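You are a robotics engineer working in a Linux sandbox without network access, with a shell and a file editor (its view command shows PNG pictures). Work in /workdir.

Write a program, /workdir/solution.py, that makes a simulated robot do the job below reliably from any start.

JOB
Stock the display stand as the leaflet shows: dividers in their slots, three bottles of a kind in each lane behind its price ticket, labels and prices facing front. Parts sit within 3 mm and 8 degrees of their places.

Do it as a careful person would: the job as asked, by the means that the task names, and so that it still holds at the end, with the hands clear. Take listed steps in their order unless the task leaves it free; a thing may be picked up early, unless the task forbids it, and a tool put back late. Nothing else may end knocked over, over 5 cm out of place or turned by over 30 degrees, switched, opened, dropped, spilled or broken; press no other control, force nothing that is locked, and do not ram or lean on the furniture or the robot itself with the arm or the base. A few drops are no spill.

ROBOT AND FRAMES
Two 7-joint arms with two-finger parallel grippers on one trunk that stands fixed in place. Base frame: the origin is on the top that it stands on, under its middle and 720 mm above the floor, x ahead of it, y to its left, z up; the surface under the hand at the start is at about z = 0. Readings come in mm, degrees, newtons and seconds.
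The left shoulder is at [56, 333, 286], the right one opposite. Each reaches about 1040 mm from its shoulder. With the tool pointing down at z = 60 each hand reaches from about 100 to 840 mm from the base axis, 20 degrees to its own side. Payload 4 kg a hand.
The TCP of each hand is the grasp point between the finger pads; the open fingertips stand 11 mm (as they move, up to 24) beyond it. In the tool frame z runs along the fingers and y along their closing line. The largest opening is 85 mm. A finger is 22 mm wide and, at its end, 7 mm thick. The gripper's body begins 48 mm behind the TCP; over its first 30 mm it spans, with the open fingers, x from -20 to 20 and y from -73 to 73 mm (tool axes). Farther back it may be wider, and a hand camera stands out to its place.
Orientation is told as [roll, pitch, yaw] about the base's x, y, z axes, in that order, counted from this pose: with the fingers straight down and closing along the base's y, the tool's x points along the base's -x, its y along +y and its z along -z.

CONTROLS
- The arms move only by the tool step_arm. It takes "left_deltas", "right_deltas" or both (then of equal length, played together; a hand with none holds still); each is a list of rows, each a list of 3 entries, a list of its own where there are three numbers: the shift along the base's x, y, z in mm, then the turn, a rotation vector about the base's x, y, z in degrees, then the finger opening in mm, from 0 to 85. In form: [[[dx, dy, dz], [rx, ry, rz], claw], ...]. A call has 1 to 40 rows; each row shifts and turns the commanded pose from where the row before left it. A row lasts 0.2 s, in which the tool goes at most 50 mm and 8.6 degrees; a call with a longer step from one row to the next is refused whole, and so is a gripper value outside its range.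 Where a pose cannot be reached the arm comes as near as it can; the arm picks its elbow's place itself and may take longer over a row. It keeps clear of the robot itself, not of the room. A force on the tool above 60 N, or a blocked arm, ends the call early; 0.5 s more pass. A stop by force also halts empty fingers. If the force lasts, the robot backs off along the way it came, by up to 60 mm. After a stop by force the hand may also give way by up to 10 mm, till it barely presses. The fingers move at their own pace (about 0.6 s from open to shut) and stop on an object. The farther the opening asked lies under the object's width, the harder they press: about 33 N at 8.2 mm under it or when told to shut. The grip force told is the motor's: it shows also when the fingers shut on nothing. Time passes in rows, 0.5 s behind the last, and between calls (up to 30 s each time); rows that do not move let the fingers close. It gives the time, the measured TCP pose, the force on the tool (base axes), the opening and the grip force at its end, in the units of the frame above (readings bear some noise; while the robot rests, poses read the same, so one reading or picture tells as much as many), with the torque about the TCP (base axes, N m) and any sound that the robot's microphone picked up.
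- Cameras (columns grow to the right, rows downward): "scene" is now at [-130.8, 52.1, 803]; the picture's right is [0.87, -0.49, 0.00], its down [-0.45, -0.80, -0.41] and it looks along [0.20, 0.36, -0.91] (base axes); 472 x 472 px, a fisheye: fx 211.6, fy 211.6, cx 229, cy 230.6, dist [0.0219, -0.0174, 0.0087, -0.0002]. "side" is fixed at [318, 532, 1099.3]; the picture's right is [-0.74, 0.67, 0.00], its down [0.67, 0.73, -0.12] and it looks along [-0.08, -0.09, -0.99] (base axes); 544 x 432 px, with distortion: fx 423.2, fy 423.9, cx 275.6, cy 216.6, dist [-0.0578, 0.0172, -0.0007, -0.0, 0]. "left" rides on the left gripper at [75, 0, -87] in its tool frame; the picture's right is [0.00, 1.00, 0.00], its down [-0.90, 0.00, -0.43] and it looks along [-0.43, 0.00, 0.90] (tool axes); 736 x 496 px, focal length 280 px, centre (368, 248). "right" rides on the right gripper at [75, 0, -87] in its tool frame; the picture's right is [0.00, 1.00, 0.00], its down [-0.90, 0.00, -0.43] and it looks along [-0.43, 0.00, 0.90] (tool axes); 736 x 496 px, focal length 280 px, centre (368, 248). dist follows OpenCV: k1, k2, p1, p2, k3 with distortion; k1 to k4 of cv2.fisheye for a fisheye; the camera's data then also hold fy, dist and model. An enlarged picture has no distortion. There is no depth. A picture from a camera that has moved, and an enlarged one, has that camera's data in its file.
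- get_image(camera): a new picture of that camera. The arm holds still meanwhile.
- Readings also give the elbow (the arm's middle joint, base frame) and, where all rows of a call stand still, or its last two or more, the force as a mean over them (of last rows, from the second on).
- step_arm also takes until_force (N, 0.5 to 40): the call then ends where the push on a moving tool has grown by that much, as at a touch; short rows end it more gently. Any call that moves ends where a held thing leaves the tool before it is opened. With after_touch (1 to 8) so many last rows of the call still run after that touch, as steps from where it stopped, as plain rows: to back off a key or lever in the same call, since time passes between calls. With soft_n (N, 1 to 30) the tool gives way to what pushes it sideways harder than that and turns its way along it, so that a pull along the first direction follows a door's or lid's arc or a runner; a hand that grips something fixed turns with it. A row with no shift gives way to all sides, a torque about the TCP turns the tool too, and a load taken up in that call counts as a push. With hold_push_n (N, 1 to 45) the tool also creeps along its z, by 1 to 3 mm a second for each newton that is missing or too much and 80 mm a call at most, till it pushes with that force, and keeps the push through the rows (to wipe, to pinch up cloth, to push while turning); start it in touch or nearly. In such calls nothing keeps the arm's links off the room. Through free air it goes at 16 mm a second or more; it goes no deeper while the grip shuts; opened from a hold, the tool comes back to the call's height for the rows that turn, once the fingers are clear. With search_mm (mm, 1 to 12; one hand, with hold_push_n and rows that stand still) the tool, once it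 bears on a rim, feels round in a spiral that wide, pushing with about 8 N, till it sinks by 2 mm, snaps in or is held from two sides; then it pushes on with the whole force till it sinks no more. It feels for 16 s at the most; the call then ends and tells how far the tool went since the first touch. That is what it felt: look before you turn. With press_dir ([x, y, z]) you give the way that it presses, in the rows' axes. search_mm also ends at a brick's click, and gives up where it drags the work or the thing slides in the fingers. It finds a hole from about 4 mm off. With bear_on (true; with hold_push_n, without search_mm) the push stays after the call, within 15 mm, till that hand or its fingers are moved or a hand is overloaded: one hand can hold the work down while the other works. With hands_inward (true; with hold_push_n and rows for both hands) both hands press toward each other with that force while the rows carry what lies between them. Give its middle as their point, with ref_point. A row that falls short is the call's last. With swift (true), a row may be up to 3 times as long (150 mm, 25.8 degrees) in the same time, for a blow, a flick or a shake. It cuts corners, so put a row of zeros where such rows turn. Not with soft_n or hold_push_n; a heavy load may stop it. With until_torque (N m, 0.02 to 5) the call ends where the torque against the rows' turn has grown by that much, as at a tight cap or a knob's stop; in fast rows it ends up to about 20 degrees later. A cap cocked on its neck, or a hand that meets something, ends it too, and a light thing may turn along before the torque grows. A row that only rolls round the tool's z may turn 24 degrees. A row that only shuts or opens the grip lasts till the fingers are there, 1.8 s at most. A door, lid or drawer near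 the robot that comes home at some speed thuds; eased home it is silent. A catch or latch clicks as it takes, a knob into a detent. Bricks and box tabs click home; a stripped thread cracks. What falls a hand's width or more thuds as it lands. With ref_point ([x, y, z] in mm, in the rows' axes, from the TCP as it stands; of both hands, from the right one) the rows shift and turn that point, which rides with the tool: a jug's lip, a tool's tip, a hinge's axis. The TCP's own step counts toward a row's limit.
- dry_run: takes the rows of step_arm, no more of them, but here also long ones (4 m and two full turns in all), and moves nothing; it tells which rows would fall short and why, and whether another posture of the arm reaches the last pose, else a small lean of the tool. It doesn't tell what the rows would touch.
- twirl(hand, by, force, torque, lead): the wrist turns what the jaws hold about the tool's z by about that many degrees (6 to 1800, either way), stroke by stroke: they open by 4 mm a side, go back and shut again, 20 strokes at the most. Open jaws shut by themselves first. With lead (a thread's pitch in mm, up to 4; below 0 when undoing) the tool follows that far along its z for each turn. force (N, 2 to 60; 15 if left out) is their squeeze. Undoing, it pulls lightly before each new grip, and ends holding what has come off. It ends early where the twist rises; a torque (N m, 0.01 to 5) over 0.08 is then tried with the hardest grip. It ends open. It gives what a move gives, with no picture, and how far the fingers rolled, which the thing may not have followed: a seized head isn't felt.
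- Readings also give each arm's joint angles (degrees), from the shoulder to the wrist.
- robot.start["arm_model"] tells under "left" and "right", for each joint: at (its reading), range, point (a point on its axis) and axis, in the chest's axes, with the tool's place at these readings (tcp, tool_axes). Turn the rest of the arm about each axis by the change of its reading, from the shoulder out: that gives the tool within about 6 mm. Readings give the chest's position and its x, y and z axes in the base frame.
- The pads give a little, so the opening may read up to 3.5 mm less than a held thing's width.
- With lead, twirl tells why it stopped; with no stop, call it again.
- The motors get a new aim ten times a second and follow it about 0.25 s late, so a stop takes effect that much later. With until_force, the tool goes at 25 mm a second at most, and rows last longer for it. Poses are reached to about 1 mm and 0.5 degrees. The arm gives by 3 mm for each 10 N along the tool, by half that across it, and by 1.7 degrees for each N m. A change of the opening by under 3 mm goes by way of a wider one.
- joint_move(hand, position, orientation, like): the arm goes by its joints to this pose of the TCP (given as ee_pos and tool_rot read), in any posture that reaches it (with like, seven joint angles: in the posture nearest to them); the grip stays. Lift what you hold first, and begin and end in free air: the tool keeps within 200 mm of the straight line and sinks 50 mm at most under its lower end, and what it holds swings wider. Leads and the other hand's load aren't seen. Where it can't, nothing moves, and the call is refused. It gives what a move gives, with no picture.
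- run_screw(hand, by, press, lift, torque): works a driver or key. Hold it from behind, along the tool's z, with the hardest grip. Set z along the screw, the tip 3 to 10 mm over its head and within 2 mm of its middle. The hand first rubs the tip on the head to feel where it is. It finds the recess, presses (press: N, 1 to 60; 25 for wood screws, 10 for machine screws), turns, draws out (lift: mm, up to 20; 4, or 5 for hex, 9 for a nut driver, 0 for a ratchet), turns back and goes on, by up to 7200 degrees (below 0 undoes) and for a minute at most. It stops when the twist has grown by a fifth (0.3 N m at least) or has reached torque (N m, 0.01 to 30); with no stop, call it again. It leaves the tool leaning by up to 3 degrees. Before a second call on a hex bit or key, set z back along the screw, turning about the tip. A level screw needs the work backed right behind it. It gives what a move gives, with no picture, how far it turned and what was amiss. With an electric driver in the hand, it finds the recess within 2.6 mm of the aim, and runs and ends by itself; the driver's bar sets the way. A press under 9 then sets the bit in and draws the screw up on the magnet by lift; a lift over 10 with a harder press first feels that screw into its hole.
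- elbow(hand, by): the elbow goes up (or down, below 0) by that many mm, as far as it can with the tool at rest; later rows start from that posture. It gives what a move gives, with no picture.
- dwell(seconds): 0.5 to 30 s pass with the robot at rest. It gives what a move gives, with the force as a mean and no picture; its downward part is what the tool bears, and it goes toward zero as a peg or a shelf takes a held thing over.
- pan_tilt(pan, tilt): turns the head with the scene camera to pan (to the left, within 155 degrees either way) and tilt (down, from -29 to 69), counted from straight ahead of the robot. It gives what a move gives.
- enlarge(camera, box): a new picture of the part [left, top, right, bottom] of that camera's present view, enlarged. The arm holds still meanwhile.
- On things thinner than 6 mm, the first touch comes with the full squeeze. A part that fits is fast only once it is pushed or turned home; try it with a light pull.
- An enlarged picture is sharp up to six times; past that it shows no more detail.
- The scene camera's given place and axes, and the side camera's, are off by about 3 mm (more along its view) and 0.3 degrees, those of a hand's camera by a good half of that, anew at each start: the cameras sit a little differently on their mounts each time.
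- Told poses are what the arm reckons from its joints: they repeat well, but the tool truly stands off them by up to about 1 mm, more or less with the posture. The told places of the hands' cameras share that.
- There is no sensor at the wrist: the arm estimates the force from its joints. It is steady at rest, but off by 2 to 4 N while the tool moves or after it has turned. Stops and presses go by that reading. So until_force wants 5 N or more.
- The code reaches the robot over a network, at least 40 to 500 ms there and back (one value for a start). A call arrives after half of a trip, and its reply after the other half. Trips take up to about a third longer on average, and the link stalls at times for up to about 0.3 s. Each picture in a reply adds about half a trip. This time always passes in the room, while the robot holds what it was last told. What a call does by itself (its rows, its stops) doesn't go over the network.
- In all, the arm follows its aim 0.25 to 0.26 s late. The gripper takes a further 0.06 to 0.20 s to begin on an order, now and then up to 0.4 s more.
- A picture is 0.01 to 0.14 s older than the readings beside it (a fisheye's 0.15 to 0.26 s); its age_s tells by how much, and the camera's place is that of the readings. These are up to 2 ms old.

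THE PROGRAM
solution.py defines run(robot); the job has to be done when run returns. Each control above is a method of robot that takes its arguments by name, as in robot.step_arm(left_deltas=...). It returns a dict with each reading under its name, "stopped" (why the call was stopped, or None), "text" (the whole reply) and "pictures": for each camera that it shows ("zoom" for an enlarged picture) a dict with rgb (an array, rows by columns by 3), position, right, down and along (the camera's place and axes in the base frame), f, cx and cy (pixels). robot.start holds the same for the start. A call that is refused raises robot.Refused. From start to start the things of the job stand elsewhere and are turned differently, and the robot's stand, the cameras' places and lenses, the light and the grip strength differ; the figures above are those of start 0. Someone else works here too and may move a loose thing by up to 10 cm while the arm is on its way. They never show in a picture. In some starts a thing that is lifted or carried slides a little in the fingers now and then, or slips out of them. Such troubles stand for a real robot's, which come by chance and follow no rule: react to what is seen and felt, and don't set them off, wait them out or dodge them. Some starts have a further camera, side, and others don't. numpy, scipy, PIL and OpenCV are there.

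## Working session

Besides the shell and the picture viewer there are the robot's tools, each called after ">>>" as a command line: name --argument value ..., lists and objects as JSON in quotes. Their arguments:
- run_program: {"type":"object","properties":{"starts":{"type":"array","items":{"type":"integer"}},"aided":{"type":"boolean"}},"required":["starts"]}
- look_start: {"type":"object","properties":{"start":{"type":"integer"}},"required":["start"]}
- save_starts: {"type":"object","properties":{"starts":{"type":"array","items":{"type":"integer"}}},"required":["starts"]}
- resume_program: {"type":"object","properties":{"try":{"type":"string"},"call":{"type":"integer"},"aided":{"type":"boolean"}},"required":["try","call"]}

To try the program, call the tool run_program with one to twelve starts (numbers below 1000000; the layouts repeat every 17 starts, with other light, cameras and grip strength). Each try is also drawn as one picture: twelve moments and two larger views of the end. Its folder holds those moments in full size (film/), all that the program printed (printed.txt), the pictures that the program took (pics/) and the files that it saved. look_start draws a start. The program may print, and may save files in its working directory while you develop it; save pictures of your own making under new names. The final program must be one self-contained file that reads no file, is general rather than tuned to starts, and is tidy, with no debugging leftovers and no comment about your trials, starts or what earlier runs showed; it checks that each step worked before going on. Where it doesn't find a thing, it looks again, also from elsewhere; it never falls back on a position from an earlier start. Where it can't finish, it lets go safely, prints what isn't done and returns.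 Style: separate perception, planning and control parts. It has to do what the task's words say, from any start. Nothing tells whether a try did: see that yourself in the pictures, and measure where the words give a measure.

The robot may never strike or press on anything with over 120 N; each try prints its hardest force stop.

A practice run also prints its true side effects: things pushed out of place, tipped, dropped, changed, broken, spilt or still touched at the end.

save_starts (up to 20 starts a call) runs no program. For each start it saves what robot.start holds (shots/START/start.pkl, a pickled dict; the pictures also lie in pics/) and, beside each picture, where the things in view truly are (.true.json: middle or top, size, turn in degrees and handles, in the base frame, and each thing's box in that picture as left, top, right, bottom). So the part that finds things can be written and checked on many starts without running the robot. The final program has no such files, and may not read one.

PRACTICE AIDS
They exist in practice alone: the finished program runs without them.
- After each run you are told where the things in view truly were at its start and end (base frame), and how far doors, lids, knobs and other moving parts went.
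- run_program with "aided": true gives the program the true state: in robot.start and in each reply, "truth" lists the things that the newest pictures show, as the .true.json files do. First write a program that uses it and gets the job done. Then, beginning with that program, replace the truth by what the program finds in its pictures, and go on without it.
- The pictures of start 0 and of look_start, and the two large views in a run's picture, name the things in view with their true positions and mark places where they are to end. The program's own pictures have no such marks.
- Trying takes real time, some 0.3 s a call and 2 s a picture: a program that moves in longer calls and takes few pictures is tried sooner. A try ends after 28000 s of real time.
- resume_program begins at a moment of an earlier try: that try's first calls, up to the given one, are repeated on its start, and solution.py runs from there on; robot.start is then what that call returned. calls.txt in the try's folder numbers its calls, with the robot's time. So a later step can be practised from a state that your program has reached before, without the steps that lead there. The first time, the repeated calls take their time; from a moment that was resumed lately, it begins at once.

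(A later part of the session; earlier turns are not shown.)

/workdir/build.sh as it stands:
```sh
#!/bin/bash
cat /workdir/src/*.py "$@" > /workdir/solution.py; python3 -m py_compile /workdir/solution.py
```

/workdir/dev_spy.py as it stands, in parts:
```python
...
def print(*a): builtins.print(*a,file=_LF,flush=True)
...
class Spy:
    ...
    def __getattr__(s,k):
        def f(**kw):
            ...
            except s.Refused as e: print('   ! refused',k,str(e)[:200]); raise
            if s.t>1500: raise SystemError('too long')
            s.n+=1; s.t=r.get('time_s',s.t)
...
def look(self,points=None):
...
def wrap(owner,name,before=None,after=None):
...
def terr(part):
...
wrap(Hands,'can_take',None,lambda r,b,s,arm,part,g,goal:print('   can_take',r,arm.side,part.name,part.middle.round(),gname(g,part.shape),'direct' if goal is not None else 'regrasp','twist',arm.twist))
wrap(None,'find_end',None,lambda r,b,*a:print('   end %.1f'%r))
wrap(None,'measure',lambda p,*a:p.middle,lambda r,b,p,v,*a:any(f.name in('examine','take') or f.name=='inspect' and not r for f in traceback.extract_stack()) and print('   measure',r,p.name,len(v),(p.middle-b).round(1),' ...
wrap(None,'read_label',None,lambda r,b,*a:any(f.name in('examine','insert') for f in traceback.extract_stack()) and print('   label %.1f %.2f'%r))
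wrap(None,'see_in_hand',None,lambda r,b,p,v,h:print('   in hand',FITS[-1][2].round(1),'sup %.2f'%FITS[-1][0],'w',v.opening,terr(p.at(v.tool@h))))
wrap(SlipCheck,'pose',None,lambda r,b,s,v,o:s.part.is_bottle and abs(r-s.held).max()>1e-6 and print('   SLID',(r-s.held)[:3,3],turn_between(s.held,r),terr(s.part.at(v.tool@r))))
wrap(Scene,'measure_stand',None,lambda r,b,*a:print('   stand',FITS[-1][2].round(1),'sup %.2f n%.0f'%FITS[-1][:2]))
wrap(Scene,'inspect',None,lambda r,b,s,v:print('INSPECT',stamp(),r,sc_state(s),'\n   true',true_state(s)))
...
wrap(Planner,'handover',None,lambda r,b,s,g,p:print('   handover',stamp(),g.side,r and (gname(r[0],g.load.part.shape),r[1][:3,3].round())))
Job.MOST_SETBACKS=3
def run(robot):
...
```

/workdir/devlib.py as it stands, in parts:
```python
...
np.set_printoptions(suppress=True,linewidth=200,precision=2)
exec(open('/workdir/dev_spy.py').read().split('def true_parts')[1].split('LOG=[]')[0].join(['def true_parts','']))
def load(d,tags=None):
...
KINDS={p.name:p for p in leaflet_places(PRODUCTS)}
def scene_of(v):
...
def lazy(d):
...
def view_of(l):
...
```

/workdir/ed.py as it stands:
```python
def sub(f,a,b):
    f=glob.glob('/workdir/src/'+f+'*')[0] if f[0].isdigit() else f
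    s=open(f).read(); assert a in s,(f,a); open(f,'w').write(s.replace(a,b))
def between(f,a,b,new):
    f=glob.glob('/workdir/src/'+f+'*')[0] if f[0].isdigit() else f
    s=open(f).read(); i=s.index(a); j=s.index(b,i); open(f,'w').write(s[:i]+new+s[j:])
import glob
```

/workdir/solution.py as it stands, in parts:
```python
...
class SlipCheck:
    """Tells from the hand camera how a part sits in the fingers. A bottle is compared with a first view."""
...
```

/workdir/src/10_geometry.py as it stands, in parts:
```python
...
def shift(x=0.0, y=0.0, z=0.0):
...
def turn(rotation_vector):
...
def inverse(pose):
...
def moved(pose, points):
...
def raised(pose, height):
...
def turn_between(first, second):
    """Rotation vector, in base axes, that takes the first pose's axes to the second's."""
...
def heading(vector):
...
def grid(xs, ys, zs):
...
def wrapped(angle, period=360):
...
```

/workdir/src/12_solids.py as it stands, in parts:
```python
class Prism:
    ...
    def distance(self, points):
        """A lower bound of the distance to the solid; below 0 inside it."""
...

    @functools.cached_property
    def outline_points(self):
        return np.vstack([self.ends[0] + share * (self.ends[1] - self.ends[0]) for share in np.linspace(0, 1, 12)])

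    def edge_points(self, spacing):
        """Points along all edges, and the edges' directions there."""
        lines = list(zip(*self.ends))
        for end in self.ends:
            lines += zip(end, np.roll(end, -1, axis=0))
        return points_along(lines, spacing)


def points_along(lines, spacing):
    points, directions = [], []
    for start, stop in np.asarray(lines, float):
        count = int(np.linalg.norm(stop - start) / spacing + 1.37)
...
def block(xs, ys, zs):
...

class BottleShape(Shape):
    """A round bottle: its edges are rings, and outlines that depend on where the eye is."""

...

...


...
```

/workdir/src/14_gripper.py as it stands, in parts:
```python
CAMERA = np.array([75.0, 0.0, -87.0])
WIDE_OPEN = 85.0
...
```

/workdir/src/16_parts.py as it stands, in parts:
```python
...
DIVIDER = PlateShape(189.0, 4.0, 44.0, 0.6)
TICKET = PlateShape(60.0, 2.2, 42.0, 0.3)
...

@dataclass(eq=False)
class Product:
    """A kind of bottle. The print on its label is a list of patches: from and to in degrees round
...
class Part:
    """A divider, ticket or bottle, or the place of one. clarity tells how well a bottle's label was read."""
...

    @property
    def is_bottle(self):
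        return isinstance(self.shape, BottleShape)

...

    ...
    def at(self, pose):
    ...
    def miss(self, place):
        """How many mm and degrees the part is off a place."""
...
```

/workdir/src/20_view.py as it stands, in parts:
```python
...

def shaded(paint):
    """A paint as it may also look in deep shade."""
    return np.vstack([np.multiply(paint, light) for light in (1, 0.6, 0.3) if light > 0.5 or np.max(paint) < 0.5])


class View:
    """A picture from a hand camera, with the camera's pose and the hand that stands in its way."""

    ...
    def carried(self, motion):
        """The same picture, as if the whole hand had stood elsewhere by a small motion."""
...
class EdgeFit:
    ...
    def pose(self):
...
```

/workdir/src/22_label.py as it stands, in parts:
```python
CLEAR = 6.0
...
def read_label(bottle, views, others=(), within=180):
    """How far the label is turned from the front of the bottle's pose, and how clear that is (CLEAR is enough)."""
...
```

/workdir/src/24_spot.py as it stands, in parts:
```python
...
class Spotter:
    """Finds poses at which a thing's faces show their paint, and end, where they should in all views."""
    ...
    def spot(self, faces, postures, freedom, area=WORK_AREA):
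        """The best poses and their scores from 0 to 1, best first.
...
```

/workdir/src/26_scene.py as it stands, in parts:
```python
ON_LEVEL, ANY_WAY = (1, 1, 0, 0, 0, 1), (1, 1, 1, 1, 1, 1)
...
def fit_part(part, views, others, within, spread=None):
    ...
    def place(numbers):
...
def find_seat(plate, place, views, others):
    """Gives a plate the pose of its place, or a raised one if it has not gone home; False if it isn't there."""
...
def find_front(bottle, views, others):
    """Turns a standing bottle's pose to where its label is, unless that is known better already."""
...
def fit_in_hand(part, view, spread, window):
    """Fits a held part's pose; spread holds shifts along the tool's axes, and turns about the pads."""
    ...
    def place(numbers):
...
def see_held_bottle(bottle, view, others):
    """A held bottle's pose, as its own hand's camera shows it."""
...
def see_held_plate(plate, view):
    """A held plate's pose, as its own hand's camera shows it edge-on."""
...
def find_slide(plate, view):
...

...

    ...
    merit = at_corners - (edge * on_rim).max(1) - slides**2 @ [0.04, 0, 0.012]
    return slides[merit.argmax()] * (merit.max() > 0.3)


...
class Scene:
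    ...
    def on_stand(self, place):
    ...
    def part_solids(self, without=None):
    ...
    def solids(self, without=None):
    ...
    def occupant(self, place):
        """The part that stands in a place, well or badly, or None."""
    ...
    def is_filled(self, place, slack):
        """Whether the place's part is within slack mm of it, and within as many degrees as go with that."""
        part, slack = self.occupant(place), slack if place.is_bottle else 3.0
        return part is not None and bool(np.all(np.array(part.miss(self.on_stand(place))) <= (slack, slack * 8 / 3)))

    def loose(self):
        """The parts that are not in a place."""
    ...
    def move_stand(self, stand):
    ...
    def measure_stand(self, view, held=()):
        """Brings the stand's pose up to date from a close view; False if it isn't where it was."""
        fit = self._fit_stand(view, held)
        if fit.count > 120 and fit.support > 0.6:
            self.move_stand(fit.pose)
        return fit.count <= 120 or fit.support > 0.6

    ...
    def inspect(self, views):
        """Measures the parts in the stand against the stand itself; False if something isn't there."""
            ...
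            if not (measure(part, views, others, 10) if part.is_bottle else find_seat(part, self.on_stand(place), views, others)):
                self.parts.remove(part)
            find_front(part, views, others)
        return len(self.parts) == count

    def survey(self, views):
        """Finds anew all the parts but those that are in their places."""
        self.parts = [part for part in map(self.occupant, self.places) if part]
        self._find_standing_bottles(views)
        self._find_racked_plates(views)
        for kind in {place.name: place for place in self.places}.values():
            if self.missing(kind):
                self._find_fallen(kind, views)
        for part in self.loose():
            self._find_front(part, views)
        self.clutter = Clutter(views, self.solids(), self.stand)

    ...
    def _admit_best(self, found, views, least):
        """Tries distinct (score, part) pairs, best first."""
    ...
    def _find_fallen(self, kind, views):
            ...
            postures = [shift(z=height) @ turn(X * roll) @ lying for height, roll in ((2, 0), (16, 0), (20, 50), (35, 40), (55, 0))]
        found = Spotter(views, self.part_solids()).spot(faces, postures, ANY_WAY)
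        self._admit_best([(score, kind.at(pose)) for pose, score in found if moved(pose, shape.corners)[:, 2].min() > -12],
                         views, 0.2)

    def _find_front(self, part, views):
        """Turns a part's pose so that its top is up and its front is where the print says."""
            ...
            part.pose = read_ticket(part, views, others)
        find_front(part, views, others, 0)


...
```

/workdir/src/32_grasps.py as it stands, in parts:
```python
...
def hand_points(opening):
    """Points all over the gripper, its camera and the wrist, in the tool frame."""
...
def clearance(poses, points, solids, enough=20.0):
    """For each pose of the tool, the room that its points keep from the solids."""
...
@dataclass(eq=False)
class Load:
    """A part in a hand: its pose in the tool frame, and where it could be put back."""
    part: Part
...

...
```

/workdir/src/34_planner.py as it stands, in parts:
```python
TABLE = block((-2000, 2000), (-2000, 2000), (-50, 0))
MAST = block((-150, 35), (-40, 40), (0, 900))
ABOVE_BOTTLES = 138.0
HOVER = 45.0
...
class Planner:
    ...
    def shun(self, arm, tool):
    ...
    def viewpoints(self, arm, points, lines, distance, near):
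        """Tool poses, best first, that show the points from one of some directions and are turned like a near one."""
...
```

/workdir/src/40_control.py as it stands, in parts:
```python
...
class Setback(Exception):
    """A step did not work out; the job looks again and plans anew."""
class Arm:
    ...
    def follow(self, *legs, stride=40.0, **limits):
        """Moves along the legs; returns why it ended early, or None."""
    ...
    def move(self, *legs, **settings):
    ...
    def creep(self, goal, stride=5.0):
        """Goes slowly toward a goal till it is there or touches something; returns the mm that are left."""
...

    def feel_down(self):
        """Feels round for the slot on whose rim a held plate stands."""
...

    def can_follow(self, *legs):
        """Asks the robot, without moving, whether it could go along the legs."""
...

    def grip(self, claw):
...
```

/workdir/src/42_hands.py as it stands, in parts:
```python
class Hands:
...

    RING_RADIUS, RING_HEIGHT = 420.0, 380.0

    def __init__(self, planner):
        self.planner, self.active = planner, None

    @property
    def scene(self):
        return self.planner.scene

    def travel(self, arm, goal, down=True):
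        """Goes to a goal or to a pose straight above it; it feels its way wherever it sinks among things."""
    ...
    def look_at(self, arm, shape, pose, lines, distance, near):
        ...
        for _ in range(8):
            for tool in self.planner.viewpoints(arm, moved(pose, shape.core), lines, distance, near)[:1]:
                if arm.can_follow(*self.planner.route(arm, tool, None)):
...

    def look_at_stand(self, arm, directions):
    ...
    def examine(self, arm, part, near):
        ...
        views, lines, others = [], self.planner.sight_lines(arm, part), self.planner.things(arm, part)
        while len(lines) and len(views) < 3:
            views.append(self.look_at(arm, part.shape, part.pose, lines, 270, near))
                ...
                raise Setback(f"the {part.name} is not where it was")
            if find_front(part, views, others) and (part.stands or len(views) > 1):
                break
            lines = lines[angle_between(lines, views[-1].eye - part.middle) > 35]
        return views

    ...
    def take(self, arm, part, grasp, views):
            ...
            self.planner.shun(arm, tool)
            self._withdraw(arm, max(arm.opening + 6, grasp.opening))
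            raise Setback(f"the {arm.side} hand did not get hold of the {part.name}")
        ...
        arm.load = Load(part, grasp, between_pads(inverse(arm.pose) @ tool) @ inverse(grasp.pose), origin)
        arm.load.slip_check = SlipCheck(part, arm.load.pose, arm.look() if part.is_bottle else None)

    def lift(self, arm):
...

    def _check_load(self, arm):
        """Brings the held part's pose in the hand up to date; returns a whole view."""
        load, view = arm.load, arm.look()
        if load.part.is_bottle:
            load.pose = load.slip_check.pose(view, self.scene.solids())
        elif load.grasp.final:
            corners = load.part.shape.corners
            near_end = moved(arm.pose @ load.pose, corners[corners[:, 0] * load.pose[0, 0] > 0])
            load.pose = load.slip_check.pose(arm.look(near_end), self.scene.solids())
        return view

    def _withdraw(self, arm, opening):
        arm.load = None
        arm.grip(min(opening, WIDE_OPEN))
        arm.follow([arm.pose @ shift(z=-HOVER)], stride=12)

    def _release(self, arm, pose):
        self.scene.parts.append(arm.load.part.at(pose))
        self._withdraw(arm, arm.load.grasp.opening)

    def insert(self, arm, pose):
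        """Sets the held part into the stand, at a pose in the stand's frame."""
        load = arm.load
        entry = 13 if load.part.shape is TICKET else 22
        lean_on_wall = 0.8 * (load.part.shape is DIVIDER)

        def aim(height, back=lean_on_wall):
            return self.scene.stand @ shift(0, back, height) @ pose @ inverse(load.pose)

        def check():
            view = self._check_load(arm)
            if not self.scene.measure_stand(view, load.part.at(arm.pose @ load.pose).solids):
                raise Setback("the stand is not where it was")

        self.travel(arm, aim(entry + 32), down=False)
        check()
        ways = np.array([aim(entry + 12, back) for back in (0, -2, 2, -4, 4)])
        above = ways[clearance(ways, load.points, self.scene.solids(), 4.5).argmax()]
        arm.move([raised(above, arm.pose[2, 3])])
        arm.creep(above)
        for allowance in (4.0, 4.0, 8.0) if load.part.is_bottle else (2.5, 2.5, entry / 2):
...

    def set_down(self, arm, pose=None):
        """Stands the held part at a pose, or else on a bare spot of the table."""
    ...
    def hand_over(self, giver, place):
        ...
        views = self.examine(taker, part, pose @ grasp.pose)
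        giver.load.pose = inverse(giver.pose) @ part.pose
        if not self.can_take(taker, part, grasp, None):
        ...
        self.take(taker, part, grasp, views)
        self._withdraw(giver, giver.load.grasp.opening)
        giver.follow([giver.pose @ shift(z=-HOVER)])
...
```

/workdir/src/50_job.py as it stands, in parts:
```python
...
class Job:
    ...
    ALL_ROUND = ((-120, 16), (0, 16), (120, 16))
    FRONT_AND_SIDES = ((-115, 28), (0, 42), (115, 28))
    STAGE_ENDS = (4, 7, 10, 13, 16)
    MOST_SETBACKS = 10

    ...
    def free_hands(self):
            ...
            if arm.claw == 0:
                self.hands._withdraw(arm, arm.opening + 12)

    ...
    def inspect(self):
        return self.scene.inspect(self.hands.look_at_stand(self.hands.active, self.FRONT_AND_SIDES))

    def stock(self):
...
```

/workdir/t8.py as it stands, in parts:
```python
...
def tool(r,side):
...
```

```bash
cd /workdir && cat > e2.py <<'EOF'
exec(open('ed.py').read())
sub('26','return slides[merit.argmax()] * (merit.max() > 0.3)','return np.minimum(slides[merit.argmax()], (8, 0, 0)) * (merit.max() > 0.3)')
sub('26','''        if fit.count > 120 and fit.support > 0.6:
            self.move_stand(fit.pose)
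        return fit.count <= 120 or fit.support > 0.6''','''        if fit.count > 50 and fit.support > (0.6 if fit.count > 120 else 0.8):
            self.move_stand(fit.pose)
        return fit.count <= 120 or fit.support > 0.6''')
sub('26','''                self.parts.remove(part)
            find_front(part, views, others)
        return len(self.parts) == count
''','''                self.parts.remove(part)
        return len(self.parts) == count

    def foremost_bottles(self):
        """The bottle at the front of each lane."""
        return list({place.product: self.occupant(place) for place in self.places
                     if place.is_bottle and self.occupant(place)}.values())

    def inspect_label(self, bottle, view):
        """Reads the label of a bottle in the stand from a close view."""
        others = self.solids(bottle)
        fit = fit_part(bottle, [view], others, 4)
        if fit.support > 0.45:
            find_front(bottle, [view.carried(bottle.pose @ inverse(fit.pose))], others)
''')
sub('26','''        part, slack = self.occupant(place), slack if place.is_bottle else 3.0
''','''        part = self.occupant(place)
''')
sub('26','''        self.parts = [part for part in map(self.occupant, self.places) if part]
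        self._find_standing''','''        self.parts = [part for part in map(self.occupant, self.places) if part]
        placed = len(self.parts)
        self._find_standing''')
sub('26','''        for part in self.loose():
            self._find_front(part, views)''','''        for part in self.parts[placed:]:
            self._find_front(part, views)''')
sub('26','''        find_front(part, views, others, 0)
''','''        if part.is_bottle and part.tilt < 20:
            find_front(part, views, others)
            part.clarity = min(part.clarity, CLEAR / 2)
''')
sub('26','''        found = Spotter(views, self.part_solids()).spot(faces, postures, ANY_WAY)
        self._admit_best([(score, kind.at(pose)) for pose, score in found if moved(pose, shape.corners)[:, 2].min() > -12],
                         views, 0.2)
''','''        found = Spotter(views, self.part_solids() + [MAST]).spot(faces, postures, ANY_WAY)
        self._admit_best([(score, kind.at(pose)) for pose, score in found if score > 0.2 and self._rests(kind.at(pose))], views, 0.2)

    def _rests(self, part):
        """Whether a part could lie as it is supposed to: on the table or on a known thing."""
        points = moved(part.pose, part.shape.skin)
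        return (points[:, 2].min() > -12 and MAST.distance(part.middle) > 30
                and min(solid.distance(points).min() for solid in [TABLE, *self.solids()]) < 12)
''')
sub('34','''TABLE = block((-2000, 2000), (-2000, 2000), (-50, 0))
MAST = block((-150, 35), (-40, 40), (0, 900))
''','')
sub('14','''CAMERA = np''','''TABLE = block((-2000, 2000), (-2000, 2000), (-50, 0))
MAST = block((-150, 35), (-40, 40), (0, 900))
CAMERA = np''')
between('20','def shaded(','class View','''def shaded(paint):
    """A paint as it may also look in shade and, if it is dark, in deep shade or in the light off wood."""
    lights = [1, 0.6] + ([0.3, (1.15, 1, 0.8)] if np.max(paint) < 0.5 else [])
    return np.vstack([np.multiply(paint, light) for light in lights])


''')
between('12','''    @functools.cached_property
    def core''','class BottleShape','''    @functools.cached_property
    def core(self):
        """Points well inside the thing."""
        return self._within_box(grid(np.linspace(0.2, 0.8, 9), (0.2, 0.8), (0.2, 0.5, 0.8)))

    @functools.cached_property
    def extent(self):
        """Points all through the box round the thing."""
        return self._within_box(grid(np.linspace(0, 1, 7), np.linspace(0, 1, 4), (0.2, 1)))

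    def _within_box(self, shares):
        return self.corners.min(0) + np.ptp(self.corners, axis=0) * shares


''')
between('32','''    """A part in a hand: its pose''','''    @property
    def points(self):
        return np.vstack([hand_points(self.grasp.width), moved''','''    """A part in a hand: its pose in the tool frame, as gripped and as last seen, and where it could be put back."""

    def __init__(self, part, grasp, pose, origin=None):
        self.part, self.grasp, self.origin = part, grasp, origin
        self.gripped = self.pose = pose

''')
sub('32','@dataclass(eq=False)\nclass Load','class Load')
between('40','    def feel_down','    def can_follow','')
sub('42','self.planner.viewpoints(arm, moved(pose, shape.core), lines','self.planner.viewpoints(arm, moved(pose, shape.extent), lines')
sub('42','''            if find_front(part, views, others) and (part.stands or len(views) > 1):
                break
''','''            labelled = part.is_bottle and part.tilt < 20
            if labelled and not placed:
                find_front(part, views, others)
            if (part.clarity > CLEAR or not labelled) and (part.stands or len(views) > 1):
                break
''')
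sub('42','''        while len(lines) and len(views) < 3:''','''        placed = part.clarity > CLEAR and part not in self.scene.loose()
        while len(lines) and len(views) < 3:''')
sub('42','self._withdraw(arm, max(arm.opening + 6, grasp.opening))','self.let_go(arm, max(arm.opening + 6, grasp.opening))')
sub('42','''        arm.load.slip_check = SlipCheck(part, arm.load.pose, arm.look() if part.is_bottle else None)
''','')
between('42','    def _check_load','    def set_down','''    def _check_load(self, arm):
        """Brings the held part's pose in the hand up to date; returns a whole view."""
        load, view = arm.load, arm.look()
        if load.part.is_bottle:
            load.pose = inverse(arm.pose) @ see_held_bottle(load.part.at(arm.pose @ load.pose), view, self.scene.solids())
        elif load.grasp.final:
            plate, corners = load.part.at(arm.pose @ load.gripped), load.part.shape.corners
            near_end = moved(plate.pose, corners[corners[:, 0] * load.gripped[0, 0] > 0])
            load.pose = inverse(arm.pose) @ see_held_plate(plate, arm.look(near_end))
        return view

    def let_go(self, arm, opening):
        """Opens the hand and backs off. The squeeze is eased first, so that no pad drags the part along."""
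        load, arm.load = arm.load, None
        if load:
            arm.grip(load.grasp.width + 1)
        arm.grip(min(opening, WIDE_OPEN))
        arm.follow([arm.pose @ shift(z=-HOVER)], stride=12)

    def _release(self, arm, pose):
        self.scene.parts.append(arm.load.part.at(pose))
        self.let_go(arm, arm.load.grasp.opening)

    def insert(self, arm, pose):
        """Sets the held part into the stand, at a pose in the stand's frame."""
        load = arm.load
        entry, tries = self.INSERTIONS.get(load.part.shape, self.INSERTIONS[BottleShape])

        def aim(height, right=0.0, back=0.0):
            return self.scene.stand @ shift(right, back, height) @ pose @ inverse(load.pose)

        def roomiest(height, backs, enough):
            room = clearance([aim(height, back=back) for back in backs], load.points, self.scene.solids(), enough)
            return backs[room.argmax()]

        def check():
            view = self._check_load(arm)
            if not self.scene.measure_stand(view, load.part.at(arm.pose @ load.pose).solids):
                raise Setback("the stand is not where it was")

        self.travel(arm, aim(entry + 32), down=False)
        check()
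        above = aim(entry + 12, back=roomiest(entry + 12, (0, -2, 2, -4, 4), 4.5))
        arm.move([raised(above, arm.pose[2, 3])])
        arm.creep(above)
        yielding = roomiest(8, (0, -0.5, 0.5, -1, 1), 1.2) if load.part.is_bottle else 0
        for right, back, allowance in tries:
            check()
            arm.creep(aim(entry + 3, right, back + yielding))
            arm.creep(aim(-0.7, right, back + yielding), stride=2)
            if arm.pose[2, 3] - aim(0)[2, 3] < allowance:
                return self._release(arm, self.scene.stand @ pose)
            arm.move([shift(z=12) @ arm.pose], stride=8)
        self.planner.shun(arm, aim(0))
        raise Setback(f"the {load.part.name} does not go into its place")

''')
sub('42','''    RING_RADIUS, RING_HEIGHT = 420.0, 380.0
''','''    RING_RADIUS, RING_HEIGHT = 420.0, 380.0
    # The height at which a part enters its place, and for each try: how far to the right and to the
    # back it is aimed, and how far above the floor it may stop and still be let go.
    INSERTIONS = {DIVIDER: (22, [(0, 0.8, 2.5), (0, 1.8, 2.5), (0, 2.8, 6.5), (0, 0, 11)]),
                  TICKET: (13, [(0, 0, 3.5), (0, 0, 6.5), (2, 0, 6.5), (-2, 0, 6.5)]),
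                  BottleShape: (22, [(0, 0, 4), (0, 0, 4), (0, 1.5, 6), (0, -1.5, 8)])}
''')
sub('42','self._withdraw(giver, giver.load.grasp.opening)','self.let_go(giver, giver.load.grasp.opening)')
sub('42','giver.load.pose = inverse(giver.pose) @ part.pose','giver.load.gripped = giver.load.pose = inverse(giver.pose) @ part.pose')
sub('50','self.hands._withdraw(','self.hands.let_go(')
sub('50','FRONT_AND_SIDES = ((-115, 28), (0, 42), (115, 28))','SIDES_AND_FRONT = ((-115, 28), (115, 28), (0, 42))')
sub('50','''        return self.scene.inspect(self.hands.look_at_stand(self.hands.active, self.FRONT_AND_SIDES))
''','''        """Measures what is in the stand and reads the foremost labels; False if something isn't there."""
        arm = self.hands.active
        complete = self.scene.inspect(self.hands.look_at_stand(arm, self.SIDES_AND_FRONT))
        for bottle in self.scene.foremost_bottles():
            self.scene.inspect_label(bottle, arm.look(moved(bottle.pose, bottle.shape.core)))
        return complete
''')
sub('50','MOST_SETBACKS = 10','MOST_SETBACKS = 14')
f='dev_spy.py'
sub(f,'s.t>1500','s.t>2300')
sub(f,"wrap(None,'find_end',None,lambda r,b,*a:print('   end %.1f'%r))","wrap(None,'find_slide',None,lambda r,b,p,v:print('   slide',r[::2],FITS[-1][2][1::2].round(1),'sup %.2f'%FITS[-1][0],terr(p.at(p.pose@shift(*r)))))")
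sub(f,"f.name in('examine','insert') for f in traceback.extract_stack()) and print('   label %.1f %.2f'%r)","f.name in('examine','insert','inspect_label') for f in traceback.extract_stack()) and print('   label %.1f %.0f'%r)")
between(f,"wrap(None,'see_in_hand'","wrap(Scene,'measure_stand'","""wrap(None,'see_held_bottle',None,lambda r,b,p,v,o:print('   in hand',FITS[-2][2][:3].round(1),'sup %.2f'%FITS[-2][0],*(['TIPPED',FITS[-1][2].round(1)] if FITS[-1][0]>FITS[-2][0]+.12 else []),'%.2f'%FITS[-1][0],'w',v.opening,terr(p.at(r))))
""")
sub(f,'Job.MOST_SETBACKS=3','Job.MOST_SETBACKS=5')
EOF
python3 e2.py && ./build.sh dev_spy.py && cat > t31.py <<'EOF'
exec(open('devlib.py').read())
# in-hand bottle check + inspect smoke test
R=pickle.load(open('placed.pkl','rb')); nt=0
for r in R:
    for l in r['ls']:
        v=view_of(l); p=KINDS[l['load'][0]].at(v.tool@r['held']); sc=scene_of(v)
        q=see_held_bottle(p,v,sc.solids()); t=turn_between(p.pose,q); d=moved(inverse(v.tool),q[:3,3])-r['held'][:3,3]
        T=min(l['truth'],key=lambda t:np.linalg.norm(t['centre']-p.middle))
        if abs(t).max()>1 or abs(d).max()>2.5: print(r['d'][14:],l['n'],p.name,d.round(1),t.round(1),'true',(T['centre']-p.middle).round(1),round(wrapped(T['yaw']-heading(p.pose[:3,0]))),T['tilt'])
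L=lazy('runs/011_start7'); I=[l for l in L if l['tag'].endswith('inspect')]
for k in (3,9):
    V=[view_of(l) for l in I[k:k+3]]; sc=scene_of(V[0]); print(sc.inspect(V))
    for b in sc.foremost_bottles(): b.clarity=20; sc.inspect_label(b,V[1])
    print(' '.join('%.1f/%.0f'%sc.occupant(p).miss(sc.on_stand(p)) if sc.occupant(p) else '-' for p in sc.places))
EOF
python3 t31.py; cat t15.py
```

```text
0 411 lutein bottle [ 0.6 -0.6  0.3] [ 0.   0.  -3.1] true [   2.3   67.  -123.7] 1 0
0 514 fish oil bottle [0.2 0.3 0.2] [ 0.  -0.  -4.1] true [ 1.3 -0.8 -0.4] -3 0
0 517 fish oil bottle [0.1 0.3 0.2] [-0.1  0.1 -5.5] true [ 0.5 -1.  -0.4] -3 2
4 380 lutein bottle [1.4 0.3 0.4] [-1.   1.2 -0. ] true [  -1.5   69.4 -123.3] 0 0
4 403 fish oil bottle [1.2 0.5 0.3] [ 0.6  1.8 -0. ] true [ 0.6 -0.3  0.2] -1 0
4 486 fish oil bottle [-0.4  0.4 -0.8] [-0.7 -0.4  4.5] true [-0.  -0.  -0.2] 2 11
4 603 fish oil bottle [-0.4  1.  -0.2] [-0.  -0.  17.5] true [-0.2  0.   0. ] 17 0
4 652 fish oil bottle [ 2.6  0.2 -2.1] [ 0.1  0.5 -0. ] true [-0.3 -0.5 -0.2] -1 10
7 373 fish oil bottle [ 3.  -0.6  0.3] [1.7 0.  0. ] true [0.4 0.8 0.3] -1 0
13 604 fish oil bottle [0.2 0.4 0.1] [-0.  0.  4.] true [ 1.   1.3 -0.5] 4 1
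13 757 fish oil bottle [0.1 0.1 0.6] [-0.  -0.  -3.2] true [ 0.7 -1.4 -0.9] 0 0
1 426 lutein bottle [ 0.2 -0.2 -0.6] [ 0.  -0.  -5.3] true [ 0.9 -0.   0.9] 3 1
True
0.0/0 0.0/0 0.0/0 0.0/0 0.0/0 5.8/8 0.0/0 - - - - - - - - -
True
0.0/0 0.0/0 0.0/0 0.0/0 0.0/0 0.0/0 0.0/0 0.8/0 0.5/2 1.4/0 1.4/0 1.1/1 0.5/0 - - -
__name__='x'; exec(open('t14.py').read())
class FakeRobot:
    def __init__(s,st): s.start=st
    def get_image(s,camera): return s.start
def setup(i):
    T,s=layout(i); S,P=true_parts(T); r=FakeRobot(s); arms=[Arm(r,'left'),Arm(r,'right')]; pl=Planner(arms); sc=pl.scene=Scene(S,PRODUCTS)
    tk=sorted([p for p in P if p.shape is TICKET],key=lambda p:p.pose[1,3])
    if len(tk)==2: tk.insert(0,tk[0].at(2*tk[0].pose-tk[1].pose)); P.append(tk[0])
    for p,pr in zip(tk,(IRON,FISH_OIL,LUTEIN)): p.product=pr
    sc.parts=P; sc.holders=[x for p in P if not p.is_bottle for x in holder_of(p)]
    return arms,pl,sc
if sys.argv[0]=='t15.py':
  for i in map(int,sys.argv[1:]):
    arms,pl,sc=setup(i); act=arms[0]; out=[]; t=time.time(); tr=0
    for place in sc.places:
        c=pl.choose(sc.candidates(place),place,act)
        if c is None: out.append('NONE'); continue
        act,part,g,pose=c; s='%s%.0f'%(act.side[0],angle_between(g.pose[:3,2],-Z))
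        if pose is None: s+='*'
        else:
            t1=time.time(); legs=pl.route(act,sc.stand@pose@g.pose,Load(part,g,inverse(g.pose)),part.pose@g.pose); tr+=time.time()-t1
            s+='/m%.0f/h%.0f'%(act.reach.margin(np.array(sum(legs,[part.pose@g.pose]))).min(),legs[0][0][2,3])
        out.append(s); sc.parts.remove(part); sc.parts.append(sc.on_stand(place))
    print(i,round(time.time()-t),round(tr),*out)
```

```bash
cd /workdir && cat > e2.py <<'EOF'
exec(open('ed.py').read())
between('26','def see_held_bottle','def see_held_plate','''def see_held_bottle(bottle, view, others):
    """A held bottle's pose, as its own hand's camera shows it. Its label is seen at a slant, so slight turns count less."""
    fit = fit_in_hand(bottle, view, (1, 1, 5, 0.1, 0.1, 0.01), 16)
    bottle = bottle.at(fit.pose) if fit.support > 0.5 else bottle
    angle, clarity = read_label(bottle, [view], others, 24)
    return bottle.pose @ turn(Z * (clarity > CLEAR) * angle**3 / (angle**2 + 25))


''')
between('dev_spy.py',"wrap(None,'see_held_bottle'","wrap(Scene,'measure_stand'","""wrap(None,'see_held_bottle',None,lambda r,b,p,v,o:print('   in hand',FITS[-1][2][:3].round(1),'sup %.2f'%FITS[-1][0],'w',v.opening,terr(p.at(r))))
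""")
EOF
python3 e2.py && ./build.sh dev_spy.py && python3 t31.py && python3 t15.py 2
```

```text
0 514 fish oil bottle [0.2 0.3 0.2] [ 0.  -0.  -1.6] true [ 1.3 -0.8 -0.4] -3 0
0 517 fish oil bottle [0.1 0.3 0.2] [-0.1  0.1 -3. ] true [ 0.5 -1.  -0.4] -3 2
4 486 fish oil bottle [-0.4  0.4 -0.8] [-0.3 -0.2  2.1] true [-0.  -0.  -0.2] 2 11
4 603 fish oil bottle [-0.4  1.  -0.2] [-0.  -0.  16.1] true [-0.2  0.   0. ] 17 0
13 604 fish oil bottle [0.2 0.4 0.1] [-0.   0.   1.6] true [ 1.   1.3 -0.5] 4 1
1 426 lutein bottle [ 0.2 -0.2 -0.6] [ 0.  -0.  -2.8] true [ 0.9 -0.   0.9] 3 1
True
0.0/0 0.0/0 0.0/0 0.0/0 0.0/0 5.8/8 0.0/0 - - - - - - - - -
True
0.0/0 0.0/0 0.0/0 0.0/0 0.0/0 0.0/0 0.0/0 0.8/0 0.5/2 1.4/0 1.4/0 1.1/1 0.5/0 - - -
2 8 2 l10/m16/h135 l20/m20/h135 l20/m20/h135 l20/m22/h135 r0* r10/m13/h129 r0/m19/h128 l0/m16/h236 l0/m14/h248 l0/m15/h242 l0/m8/h260 l15/m17/h250 l0/m6/h242 l0/m-2/h260 NONE l15/m10/h243
```

>>> run_program --starts '[2,3,5,6,8,9]' --aided true

```text
start 2: the program ran to its end; ended at 1024 s after 494 calls; force stops 0; side effects: none; picture: runs/013_start2/film.png
truly, at the start (base frame, mm): display stand middle [312.0, 358.0, 37.0], turned -85.0 degrees; lane divider middle [391.0, 181.0, 30.0], turned -84.0 degrees; lane divider middle [395.0, 145.0, 30.0], turned -84.0 degrees; lane divider middle [399.0, 109.0, 30.0], turned -84.0 degrees; lane divider middle [403.0, 74.0, 30.0], turned -84.0 degrees; price ticket middle [156.0, 32.0, 29.0], turned -74.0 degrees; price ticket middle [107.0, 201.0, 29.0], turned -74.0 degrees; price ticket middle [131.0, 116.0, 29.0], turned -74.0 degrees; sealed lutein bottle middle [237.0, 545.0, 51.0], turned -48.0 degrees; sealed iron bottle middle [149.0, 520.0, 57.0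], turned 175.0 degrees; sealed fish oil bottle middle [142.0, 718.0, 47.0], turned -103.0 degrees; sealed fish oil bottle middle [337.0, 539.0, 47.0], turned -121.0 degrees; sealed lutein bottle middle [285.0, 641.0, 51.0], turned -39.0 degrees; sealed iron bottle middle [321.0, 725.0, 57.0], turned -86.0 degrees; sealed iron bottle middle [446.0, 540.0, 57.0], turned -60.0 degrees; sealed fish oil bottle middle [441.0, 630.0, 47.0], turned -180.0 degrees
truly, at the end (base frame, mm): display stand middle [312.0, 358.0, 37.0], turned -85.0 degrees; lane divider middle [313.0, 392.0, 36.0], turned -85.0 degrees; lane divider middle [320.0, 325.0, 36.0], turned -85.0 degrees; lane divider middle [307.0, 460.0, 36.0], turned -85.0 degrees; lane divider middle [326.0, 257.0, 36.0], turned 95.0 degrees; price ticket middle [211.0, 417.0, 35.0], turned -85.0 degrees; price ticket middle [216.0, 350.0, 35.0], turned -84.0 degrees; price ticket middle [223.0, 282.0, 35.0], turned -84.0 degrees; sealed lutein bottle middle [237.0, 545.0, 51.0], turned -48.0 degrees; sealed iron bottle middle [149.0, 520.0, 57.0], turned 175.0 degrees; sealed fish oil bottle middle [142.0, 718.0, 47.0], turned -103.0 degrees; sealed fish oil bottle middle [337.0, 539.0, 47.0], turned -121.0 degrees; sealed lutein bottle middle [285.0, 641.0, 51.0], turned -39.0 degrees; sealed iron bottle middle [403.0, 787.0, 26.0], turned -53.0 degrees; sealed iron bottle middle [446.0, 540.0, 57.0], turned -60.0 degrees; sealed fish oil bottle middle [441.0, 630.0, 47.0], turned -180.0 degrees

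start 3: the program ran to its end; ended at 1067 s after 573 calls; force stops 0; side effects: none; picture: runs/013_start3/film.png
truly, at the start (base frame, mm): display stand middle [369.0, 348.0, 37.0], turned -89.0 degrees; lane divider middle [370.0, 142.0, 30.0], turned -93.0 degrees; lane divider middle [368.0, 106.0, 30.0], turned -93.0 degrees; lane divider middle [366.0, 70.0, 30.0], turned -93.0 degrees; lane divider middle [364.0, 34.0, 30.0], turned -93.0 degrees; price ticket middle [167.0, 9.0, 29.0], turned -68.0 degrees; price ticket middle [100.0, 172.0, 29.0], turned -68.0 degrees; price ticket middle [134.0, 91.0, 29.0], turned -68.0 degrees; sealed lutein bottle middle [196.0, 552.0, 51.0], turned -60.0 degrees; sealed iron bottle middle [108.0, 550.0, 57.0], turned 169.0 degrees; sealed fish oil bottle middle [211.0, 738.0, 47.0], turned -40.0 degrees; sealed fish oil bottle middle [323.0, 540.0, 47.0], turned -125.0 degrees; sealed lutein bottle middle [286.0, 656.0, 51.0], turned 1.0 degrees; sealed iron bottle middle [332.0, 749.0, 57.0], turned -94.0 degrees; sealed iron bottle middle [419.0, 544.0, 57.0], turned -27.0 degrees; sealed fish oil bottle middle [495.0, 640.0, 47.0], turned 177.0 degrees
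truly, at the end (base frame, mm): display stand middle [369.0, 348.0, 37.0], turned -89.0 degrees; lane divider middle [375.0, 246.0, 36.0], turned 91.0 degrees; lane divider middle [374.0, 314.0, 36.0], turned -89.0 degrees; lane divider middle [372.0, 382.0, 36.0], turned -89.0 degrees; lane divider middle [371.0, 450.0, 36.0], turned -89.0 degrees; price ticket middle [272.0, 413.0, 35.0], turned -89.0 degrees; price ticket middle [273.0, 346.0, 35.0], turned -88.0 degrees; price ticket middle [275.0, 278.0, 35.0], turned -89.0 degrees; sealed lutein bottle middle [196.0, 552.0, 51.0], turned -60.0 degrees; sealed iron bottle middle [108.0, 550.0, 57.0], turned 169.0 degrees; sealed fish oil bottle middle [431.0, 282.0, 61.0], turned -89.0 degrees; sealed fish oil bottle middle [323.0, 540.0, 47.0], turned -125.0 degrees; sealed lutein bottle middle [286.0, 656.0, 51.0], turned 1.0 degrees; sealed iron bottle middle [425.0, 416.0, 71.0], turned -88.0 degrees; sealed iron bottle middle [416.0, 610.0, 26.0], turned 2.0 degrees; sealed fish oil bottle middle [495.0, 640.0, 47.0], turned 177.0 degrees

start 5: the program ran to its end; ended at 1133 s after 662 calls; force stops 0; side effects: none; picture: runs/013_start5/film.png
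truly, at the start (base frame, mm): display stand middle [291.0, 168.0, 37.0], turned -89.0 degrees; lane divider middle [432.0, -38.0, 30.0], turned -111.0 degrees; lane divider middle [420.0, -72.0, 30.0], turned -111.0 degrees; lane divider middle [407.0, -105.0, 30.0], turned -111.0 degrees; lane divider middle [394.0, -139.0, 30.0], turned -111.0 degrees; price ticket middle [146.0, -200.0, 29.0], turned -115.0 degrees; price ticket middle [222.0, -41.0, 29.0], turned -115.0 degrees; price ticket middle [184.0, -121.0, 29.0], turned -115.0 degrees; sealed lutein bottle middle [237.0, 340.0, 51.0], turned -50.0 degrees; sealed iron bottle middle [237.0, 427.0, 57.0], turned -155.0 degrees; sealed fish oil bottle middle [143.0, 442.0, 47.0], turned -61.0 degrees; sealed fish oil bottle middle [323.0, 340.0, 47.0], turned -125.0 degrees; sealed lutein bottle middle [320.0, 445.0, 51.0], turned -8.0 degrees; sealed iron bottle middle [325.0, 549.0, 57.0], turned -83.0 degrees; sealed iron bottle middle [409.0, 340.0, 57.0], turned -35.0 degrees; sealed fish oil bottle middle [409.0, 427.0, 47.0], turned -170.0 degrees
truly, at the end (base frame, mm): display stand middle [291.0, 168.0, 37.0], turned -89.0 degrees; lane divider middle [294.0, 271.0, 36.0], turned -89.0 degrees; lane divider middle [295.0, 202.0, 36.0], turned -89.0 degrees; lane divider middle [296.0, 134.0, 36.0], turned 91.0 degrees; lane divider middle [297.0, 66.0, 36.0], turned -89.0 degrees; price ticket middle [194.0, 234.0, 35.0], turned -88.0 degrees; price ticket middle [195.0, 167.0, 35.0], turned -88.0 degrees; price ticket middle [197.0, 98.0, 35.0], turned -88.0 degrees; sealed lutein bottle middle [242.0, 166.0, 65.0], turned -87.0 degrees; sealed iron bottle middle [241.0, 235.0, 71.0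], turned -90.0 degrees; sealed fish oil bottle middle [353.0, 101.0, 61.0], turned -90.0 degrees; sealed fish oil bottle middle [239.0, 98.0, 61.0], turned -88.0 degrees; sealed lutein bottle middle [295.0, 167.0, 65.0], turned -87.0 degrees; sealed iron bottle middle [294.0, 237.0, 71.0], turned -89.0 degrees; sealed iron bottle middle [348.0, 237.0, 71.0], turned -88.0 degrees; sealed fish oil bottle middle [296.0, 100.0, 61.0], turned -88.0 degrees

start 6: the program ran to its end; ended at 1523 s after 851 calls; force stops 0; side effects: none; picture: runs/013_start6/film.png
truly, at the start (base frame, mm): display stand middle [315.0, 105.0, 37.0], turned -84.0 degrees; lane divider middle [336.0, -103.0, 30.0], turned -92.0 degrees; lane divider middle [335.0, -139.0, 30.0], turned -92.0 degrees; lane divider middle [333.0, -175.0, 30.0], turned -92.0 degrees; lane divider middle [332.0, -211.0, 30.0], turned -92.0 degrees; price ticket middle [190.0, -261.0, 29.0], turned -93.0 degrees; price ticket middle [200.0, -85.0, 29.0], turned -93.0 degrees; price ticket middle [195.0, -173.0, 29.0], turned -93.0 degrees; sealed lutein bottle middle [109.0, 214.0, 51.0], turned -75.0 degrees; sealed iron bottle middle [187.0, 377.0, 57.0], turned -155.0 degrees; sealed fish oil bottle middle [88.0, 439.0, 47.0], turned -49.0 degrees; sealed fish oil bottle middle [276.0, 291.0, 47.0], turned -132.0 degrees; sealed lutein bottle middle [327.0, 373.0, 51.0], turned -1.0 degrees; sealed iron bottle middle [273.0, 482.0, 57.0], turned -91.0 degrees; sealed iron bottle middle [365.0, 283.0, 57.0], turned -27.0 degrees; sealed fish oil bottle middle [498.0, 348.0, 47.0], turned 156.0 degrees
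truly, at the end (base frame, mm): display stand middle [319.0, 107.0, 37.0], turned -86.0 degrees; lane divider middle [321.0, 141.0, 36.0], turned -86.0 degrees; lane divider middle [315.0, 209.0, 36.0], turned 94.0 degrees; lane divider middle [324.0, 73.0, 36.0], turned 94.0 degrees; lane divider middle [331.0, 5.0, 36.0], turned 94.0 degrees; price ticket middle [218.0, 167.0, 35.0], turned -85.0 degrees; price ticket middle [224.0, 99.0, 35.0], turned -86.0 degrees; price ticket middle [229.0, 31.0, 35.0], turned -86.0 degrees; sealed lutein bottle middle [269.0, 103.0, 65.0], turned -85.0 degrees; sealed iron bottle middle [264.0, 170.0, 71.0], turned -85.0 degrees; sealed fish oil bottle middle [386.0, 44.0, 61.0], turned -86.0 degrees; sealed fish oil bottle middle [272.0, 34.0, 61.0], turned -87.0 degrees; sealed lutein bottle middle [323.0, 107.0, 65.0], turned -84.0 degrees; sealed iron bottle middle [318.0, 174.0, 71.0], turned -85.0 degrees; sealed iron bottle middle [371.0, 180.0, 71.0], turned -85.0 degrees; sealed fish oil bottle middle [330.0, 40.0, 61.0], turned -86.0 degrees

start 8: the program ran to its end; ended at 1171 s after 699 calls; force stops 0; side effects: none; picture: runs/013_start8/film.png
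truly, at the start (base frame, mm): display stand middle [293.0, -146.0, 37.0], turned -94.0 degrees; lane divider middle [401.0, -321.0, 30.0], turned -107.0 degrees; lane divider middle [391.0, -356.0, 30.0], turned -107.0 degrees; lane divider middle [380.0, -390.0, 30.0], turned -107.0 degrees; lane divider middle [370.0, -425.0, 30.0], turned -107.0 degrees; price ticket middle [212.0, -348.0, 29.0], turned -98.0 degrees; price ticket middle [199.0, -435.0, 29.0], turned -98.0 degrees; sealed lutein bottle middle [201.0, 34.0, 51.0], turned -48.0 degrees; sealed iron bottle middle [240.0, 125.0, 57.0], turned -167.0 degrees; sealed fish oil bottle middle [147.0, 175.0, 47.0], turned -39.0 degrees; sealed fish oil bottle middle [323.0, 39.0, 47.0], turned -117.0 degrees; sealed lutein bottle middle [315.0, 126.0, 51.0], turned -1.0 degrees; sealed iron bottle middle [321.0, 256.0, 57.0], turned -79.0 degrees; sealed iron bottle middle [409.0, 40.0, 57.0], turned -35.0 degrees; sealed fish oil bottle middle [409.0, 131.0, 47.0], turned -170.0 degrees; sealed lutein bottle middle [432.0, 210.0, 51.0], turned -109.0 degrees
truly, at the end (base frame, mm): display stand middle [294.0, -146.0, 37.0], turned -95.0 degrees; lane divider middle [300.0, -112.0, 36.0], turned 85.0 degrees; lane divider middle [307.0, -45.0, 36.0], turned 86.0 degrees; lane divider middle [290.0, -248.0, 36.0], turned -95.0 degrees; lane divider middle [296.0, -180.0, 36.0], turned -95.0 degrees; price ticket middle [204.0, -71.0, 35.0], turned -95.0 degrees; price ticket middle [199.0, -139.0, 35.0], turned -95.0 degrees; price ticket middle [193.0, -206.0, 35.0], turned -95.0 degrees; sealed lutein bottle middle [247.0, -142.0, 65.0], turned -94.0 degrees; sealed iron bottle middle [304.0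, -78.0, 71.0], turned -94.0 degrees; sealed fish oil bottle middle [236.0, -210.0, 61.0], turned -94.0 degrees; sealed fish oil bottle middle [291.0, -213.0, 61.0], turned -91.0 degrees; sealed lutein bottle middle [298.0, -146.0, 65.0], turned -93.0 degrees; sealed iron bottle middle [251.0, -74.0, 71.0], turned -95.0 degrees; sealed iron bottle middle [358.0, -83.0, 71.0], turned -95.0 degrees; sealed fish oil bottle middle [350.0, -219.0, 61.0], turned -94.0 degrees

start 9: the program ran to its end; ended at 1048 s after 613 calls; force stops 0; side effects: none; picture: runs/013_start9/film.png
truly, at the start (base frame, mm): display stand middle [306.0, 13.0, 37.0], turned -90.0 degrees; lane divider middle [399.0, -209.0, 30.0], turned -118.0 degrees; lane divider middle [382.0, -241.0, 30.0], turned -118.0 degrees; lane divider middle [365.0, -273.0, 30.0], turned -118.0 degrees; lane divider middle [349.0, -305.0, 30.0], turned -118.0 degrees; price ticket middle [205.0, -345.0, 29.0], turned -85.0 degrees; price ticket middle [190.0, -170.0, 29.0], turned -85.0 degrees; price ticket middle [197.0, -258.0, 29.0], turned -85.0 degrees; sealed lutein bottle middle [109.0, 145.0, 51.0], turned -77.0 degrees; sealed iron bottle middle [174.0, 277.0, 57.0], turned -157.0 degrees; sealed fish oil bottle middle [172.0, 392.0, 47.0], turned -76.0 degrees; sealed fish oil bottle middle [273.0, 190.0, 47.0], turned -125.0 degrees; sealed lutein bottle middle [271.0, 285.0, 51.0], turned -8.0 degrees; sealed iron bottle middle [271.0, 362.0, 57.0], turned 93.0 degrees; sealed iron bottle middle [359.0, 190.0, 57.0], turned -35.0 degrees; sealed fish oil bottle middle [359.0, 277.0, 47.0], turned -170.0 degrees
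truly, at the end (base frame, mm): display stand middle [306.0, 13.0, 37.0], turned -90.0 degrees; lane divider middle [310.0, 47.0, 36.0], turned -90.0 degrees; lane divider middle [310.0, 115.0, 36.0], turned 90.0 degrees; lane divider middle [310.0, -21.0, 36.0], turned 90.0 degrees; lane divider middle [311.0, -89.0, 36.0], turned 90.0 degrees; price ticket middle [210.0, 81.0, 35.0], turned -89.0 degrees; price ticket middle [211.0, 12.0, 35.0], turned -90.0 degrees; price ticket middle [211.0, -55.0, 35.0], turned -90.0 degrees; sealed lutein bottle middle [363.0, 13.0, 65.0], turned -88.0 degrees; sealed iron bottle middle [364.0, 81.0, 71.0], turned -90.0 degrees; sealed fish oil bottle middle [254.0, -55.0, 61.0], turned -89.0 degrees; sealed fish oil bottle middle [366.0, -54.0, 61.0], turned -92.0 degrees; sealed lutein bottle middle [311.0, 13.0, 65.0], turned -112.0 degrees; sealed iron bottle middle [257.0, 80.0, 71.0], turned -88.0 degrees; sealed iron bottle middle [310.0, 81.0, 71.0], turned -89.0 degrees; sealed fish oil bottle middle [309.0, -54.0, 61.0], turned -93.0 degrees
```

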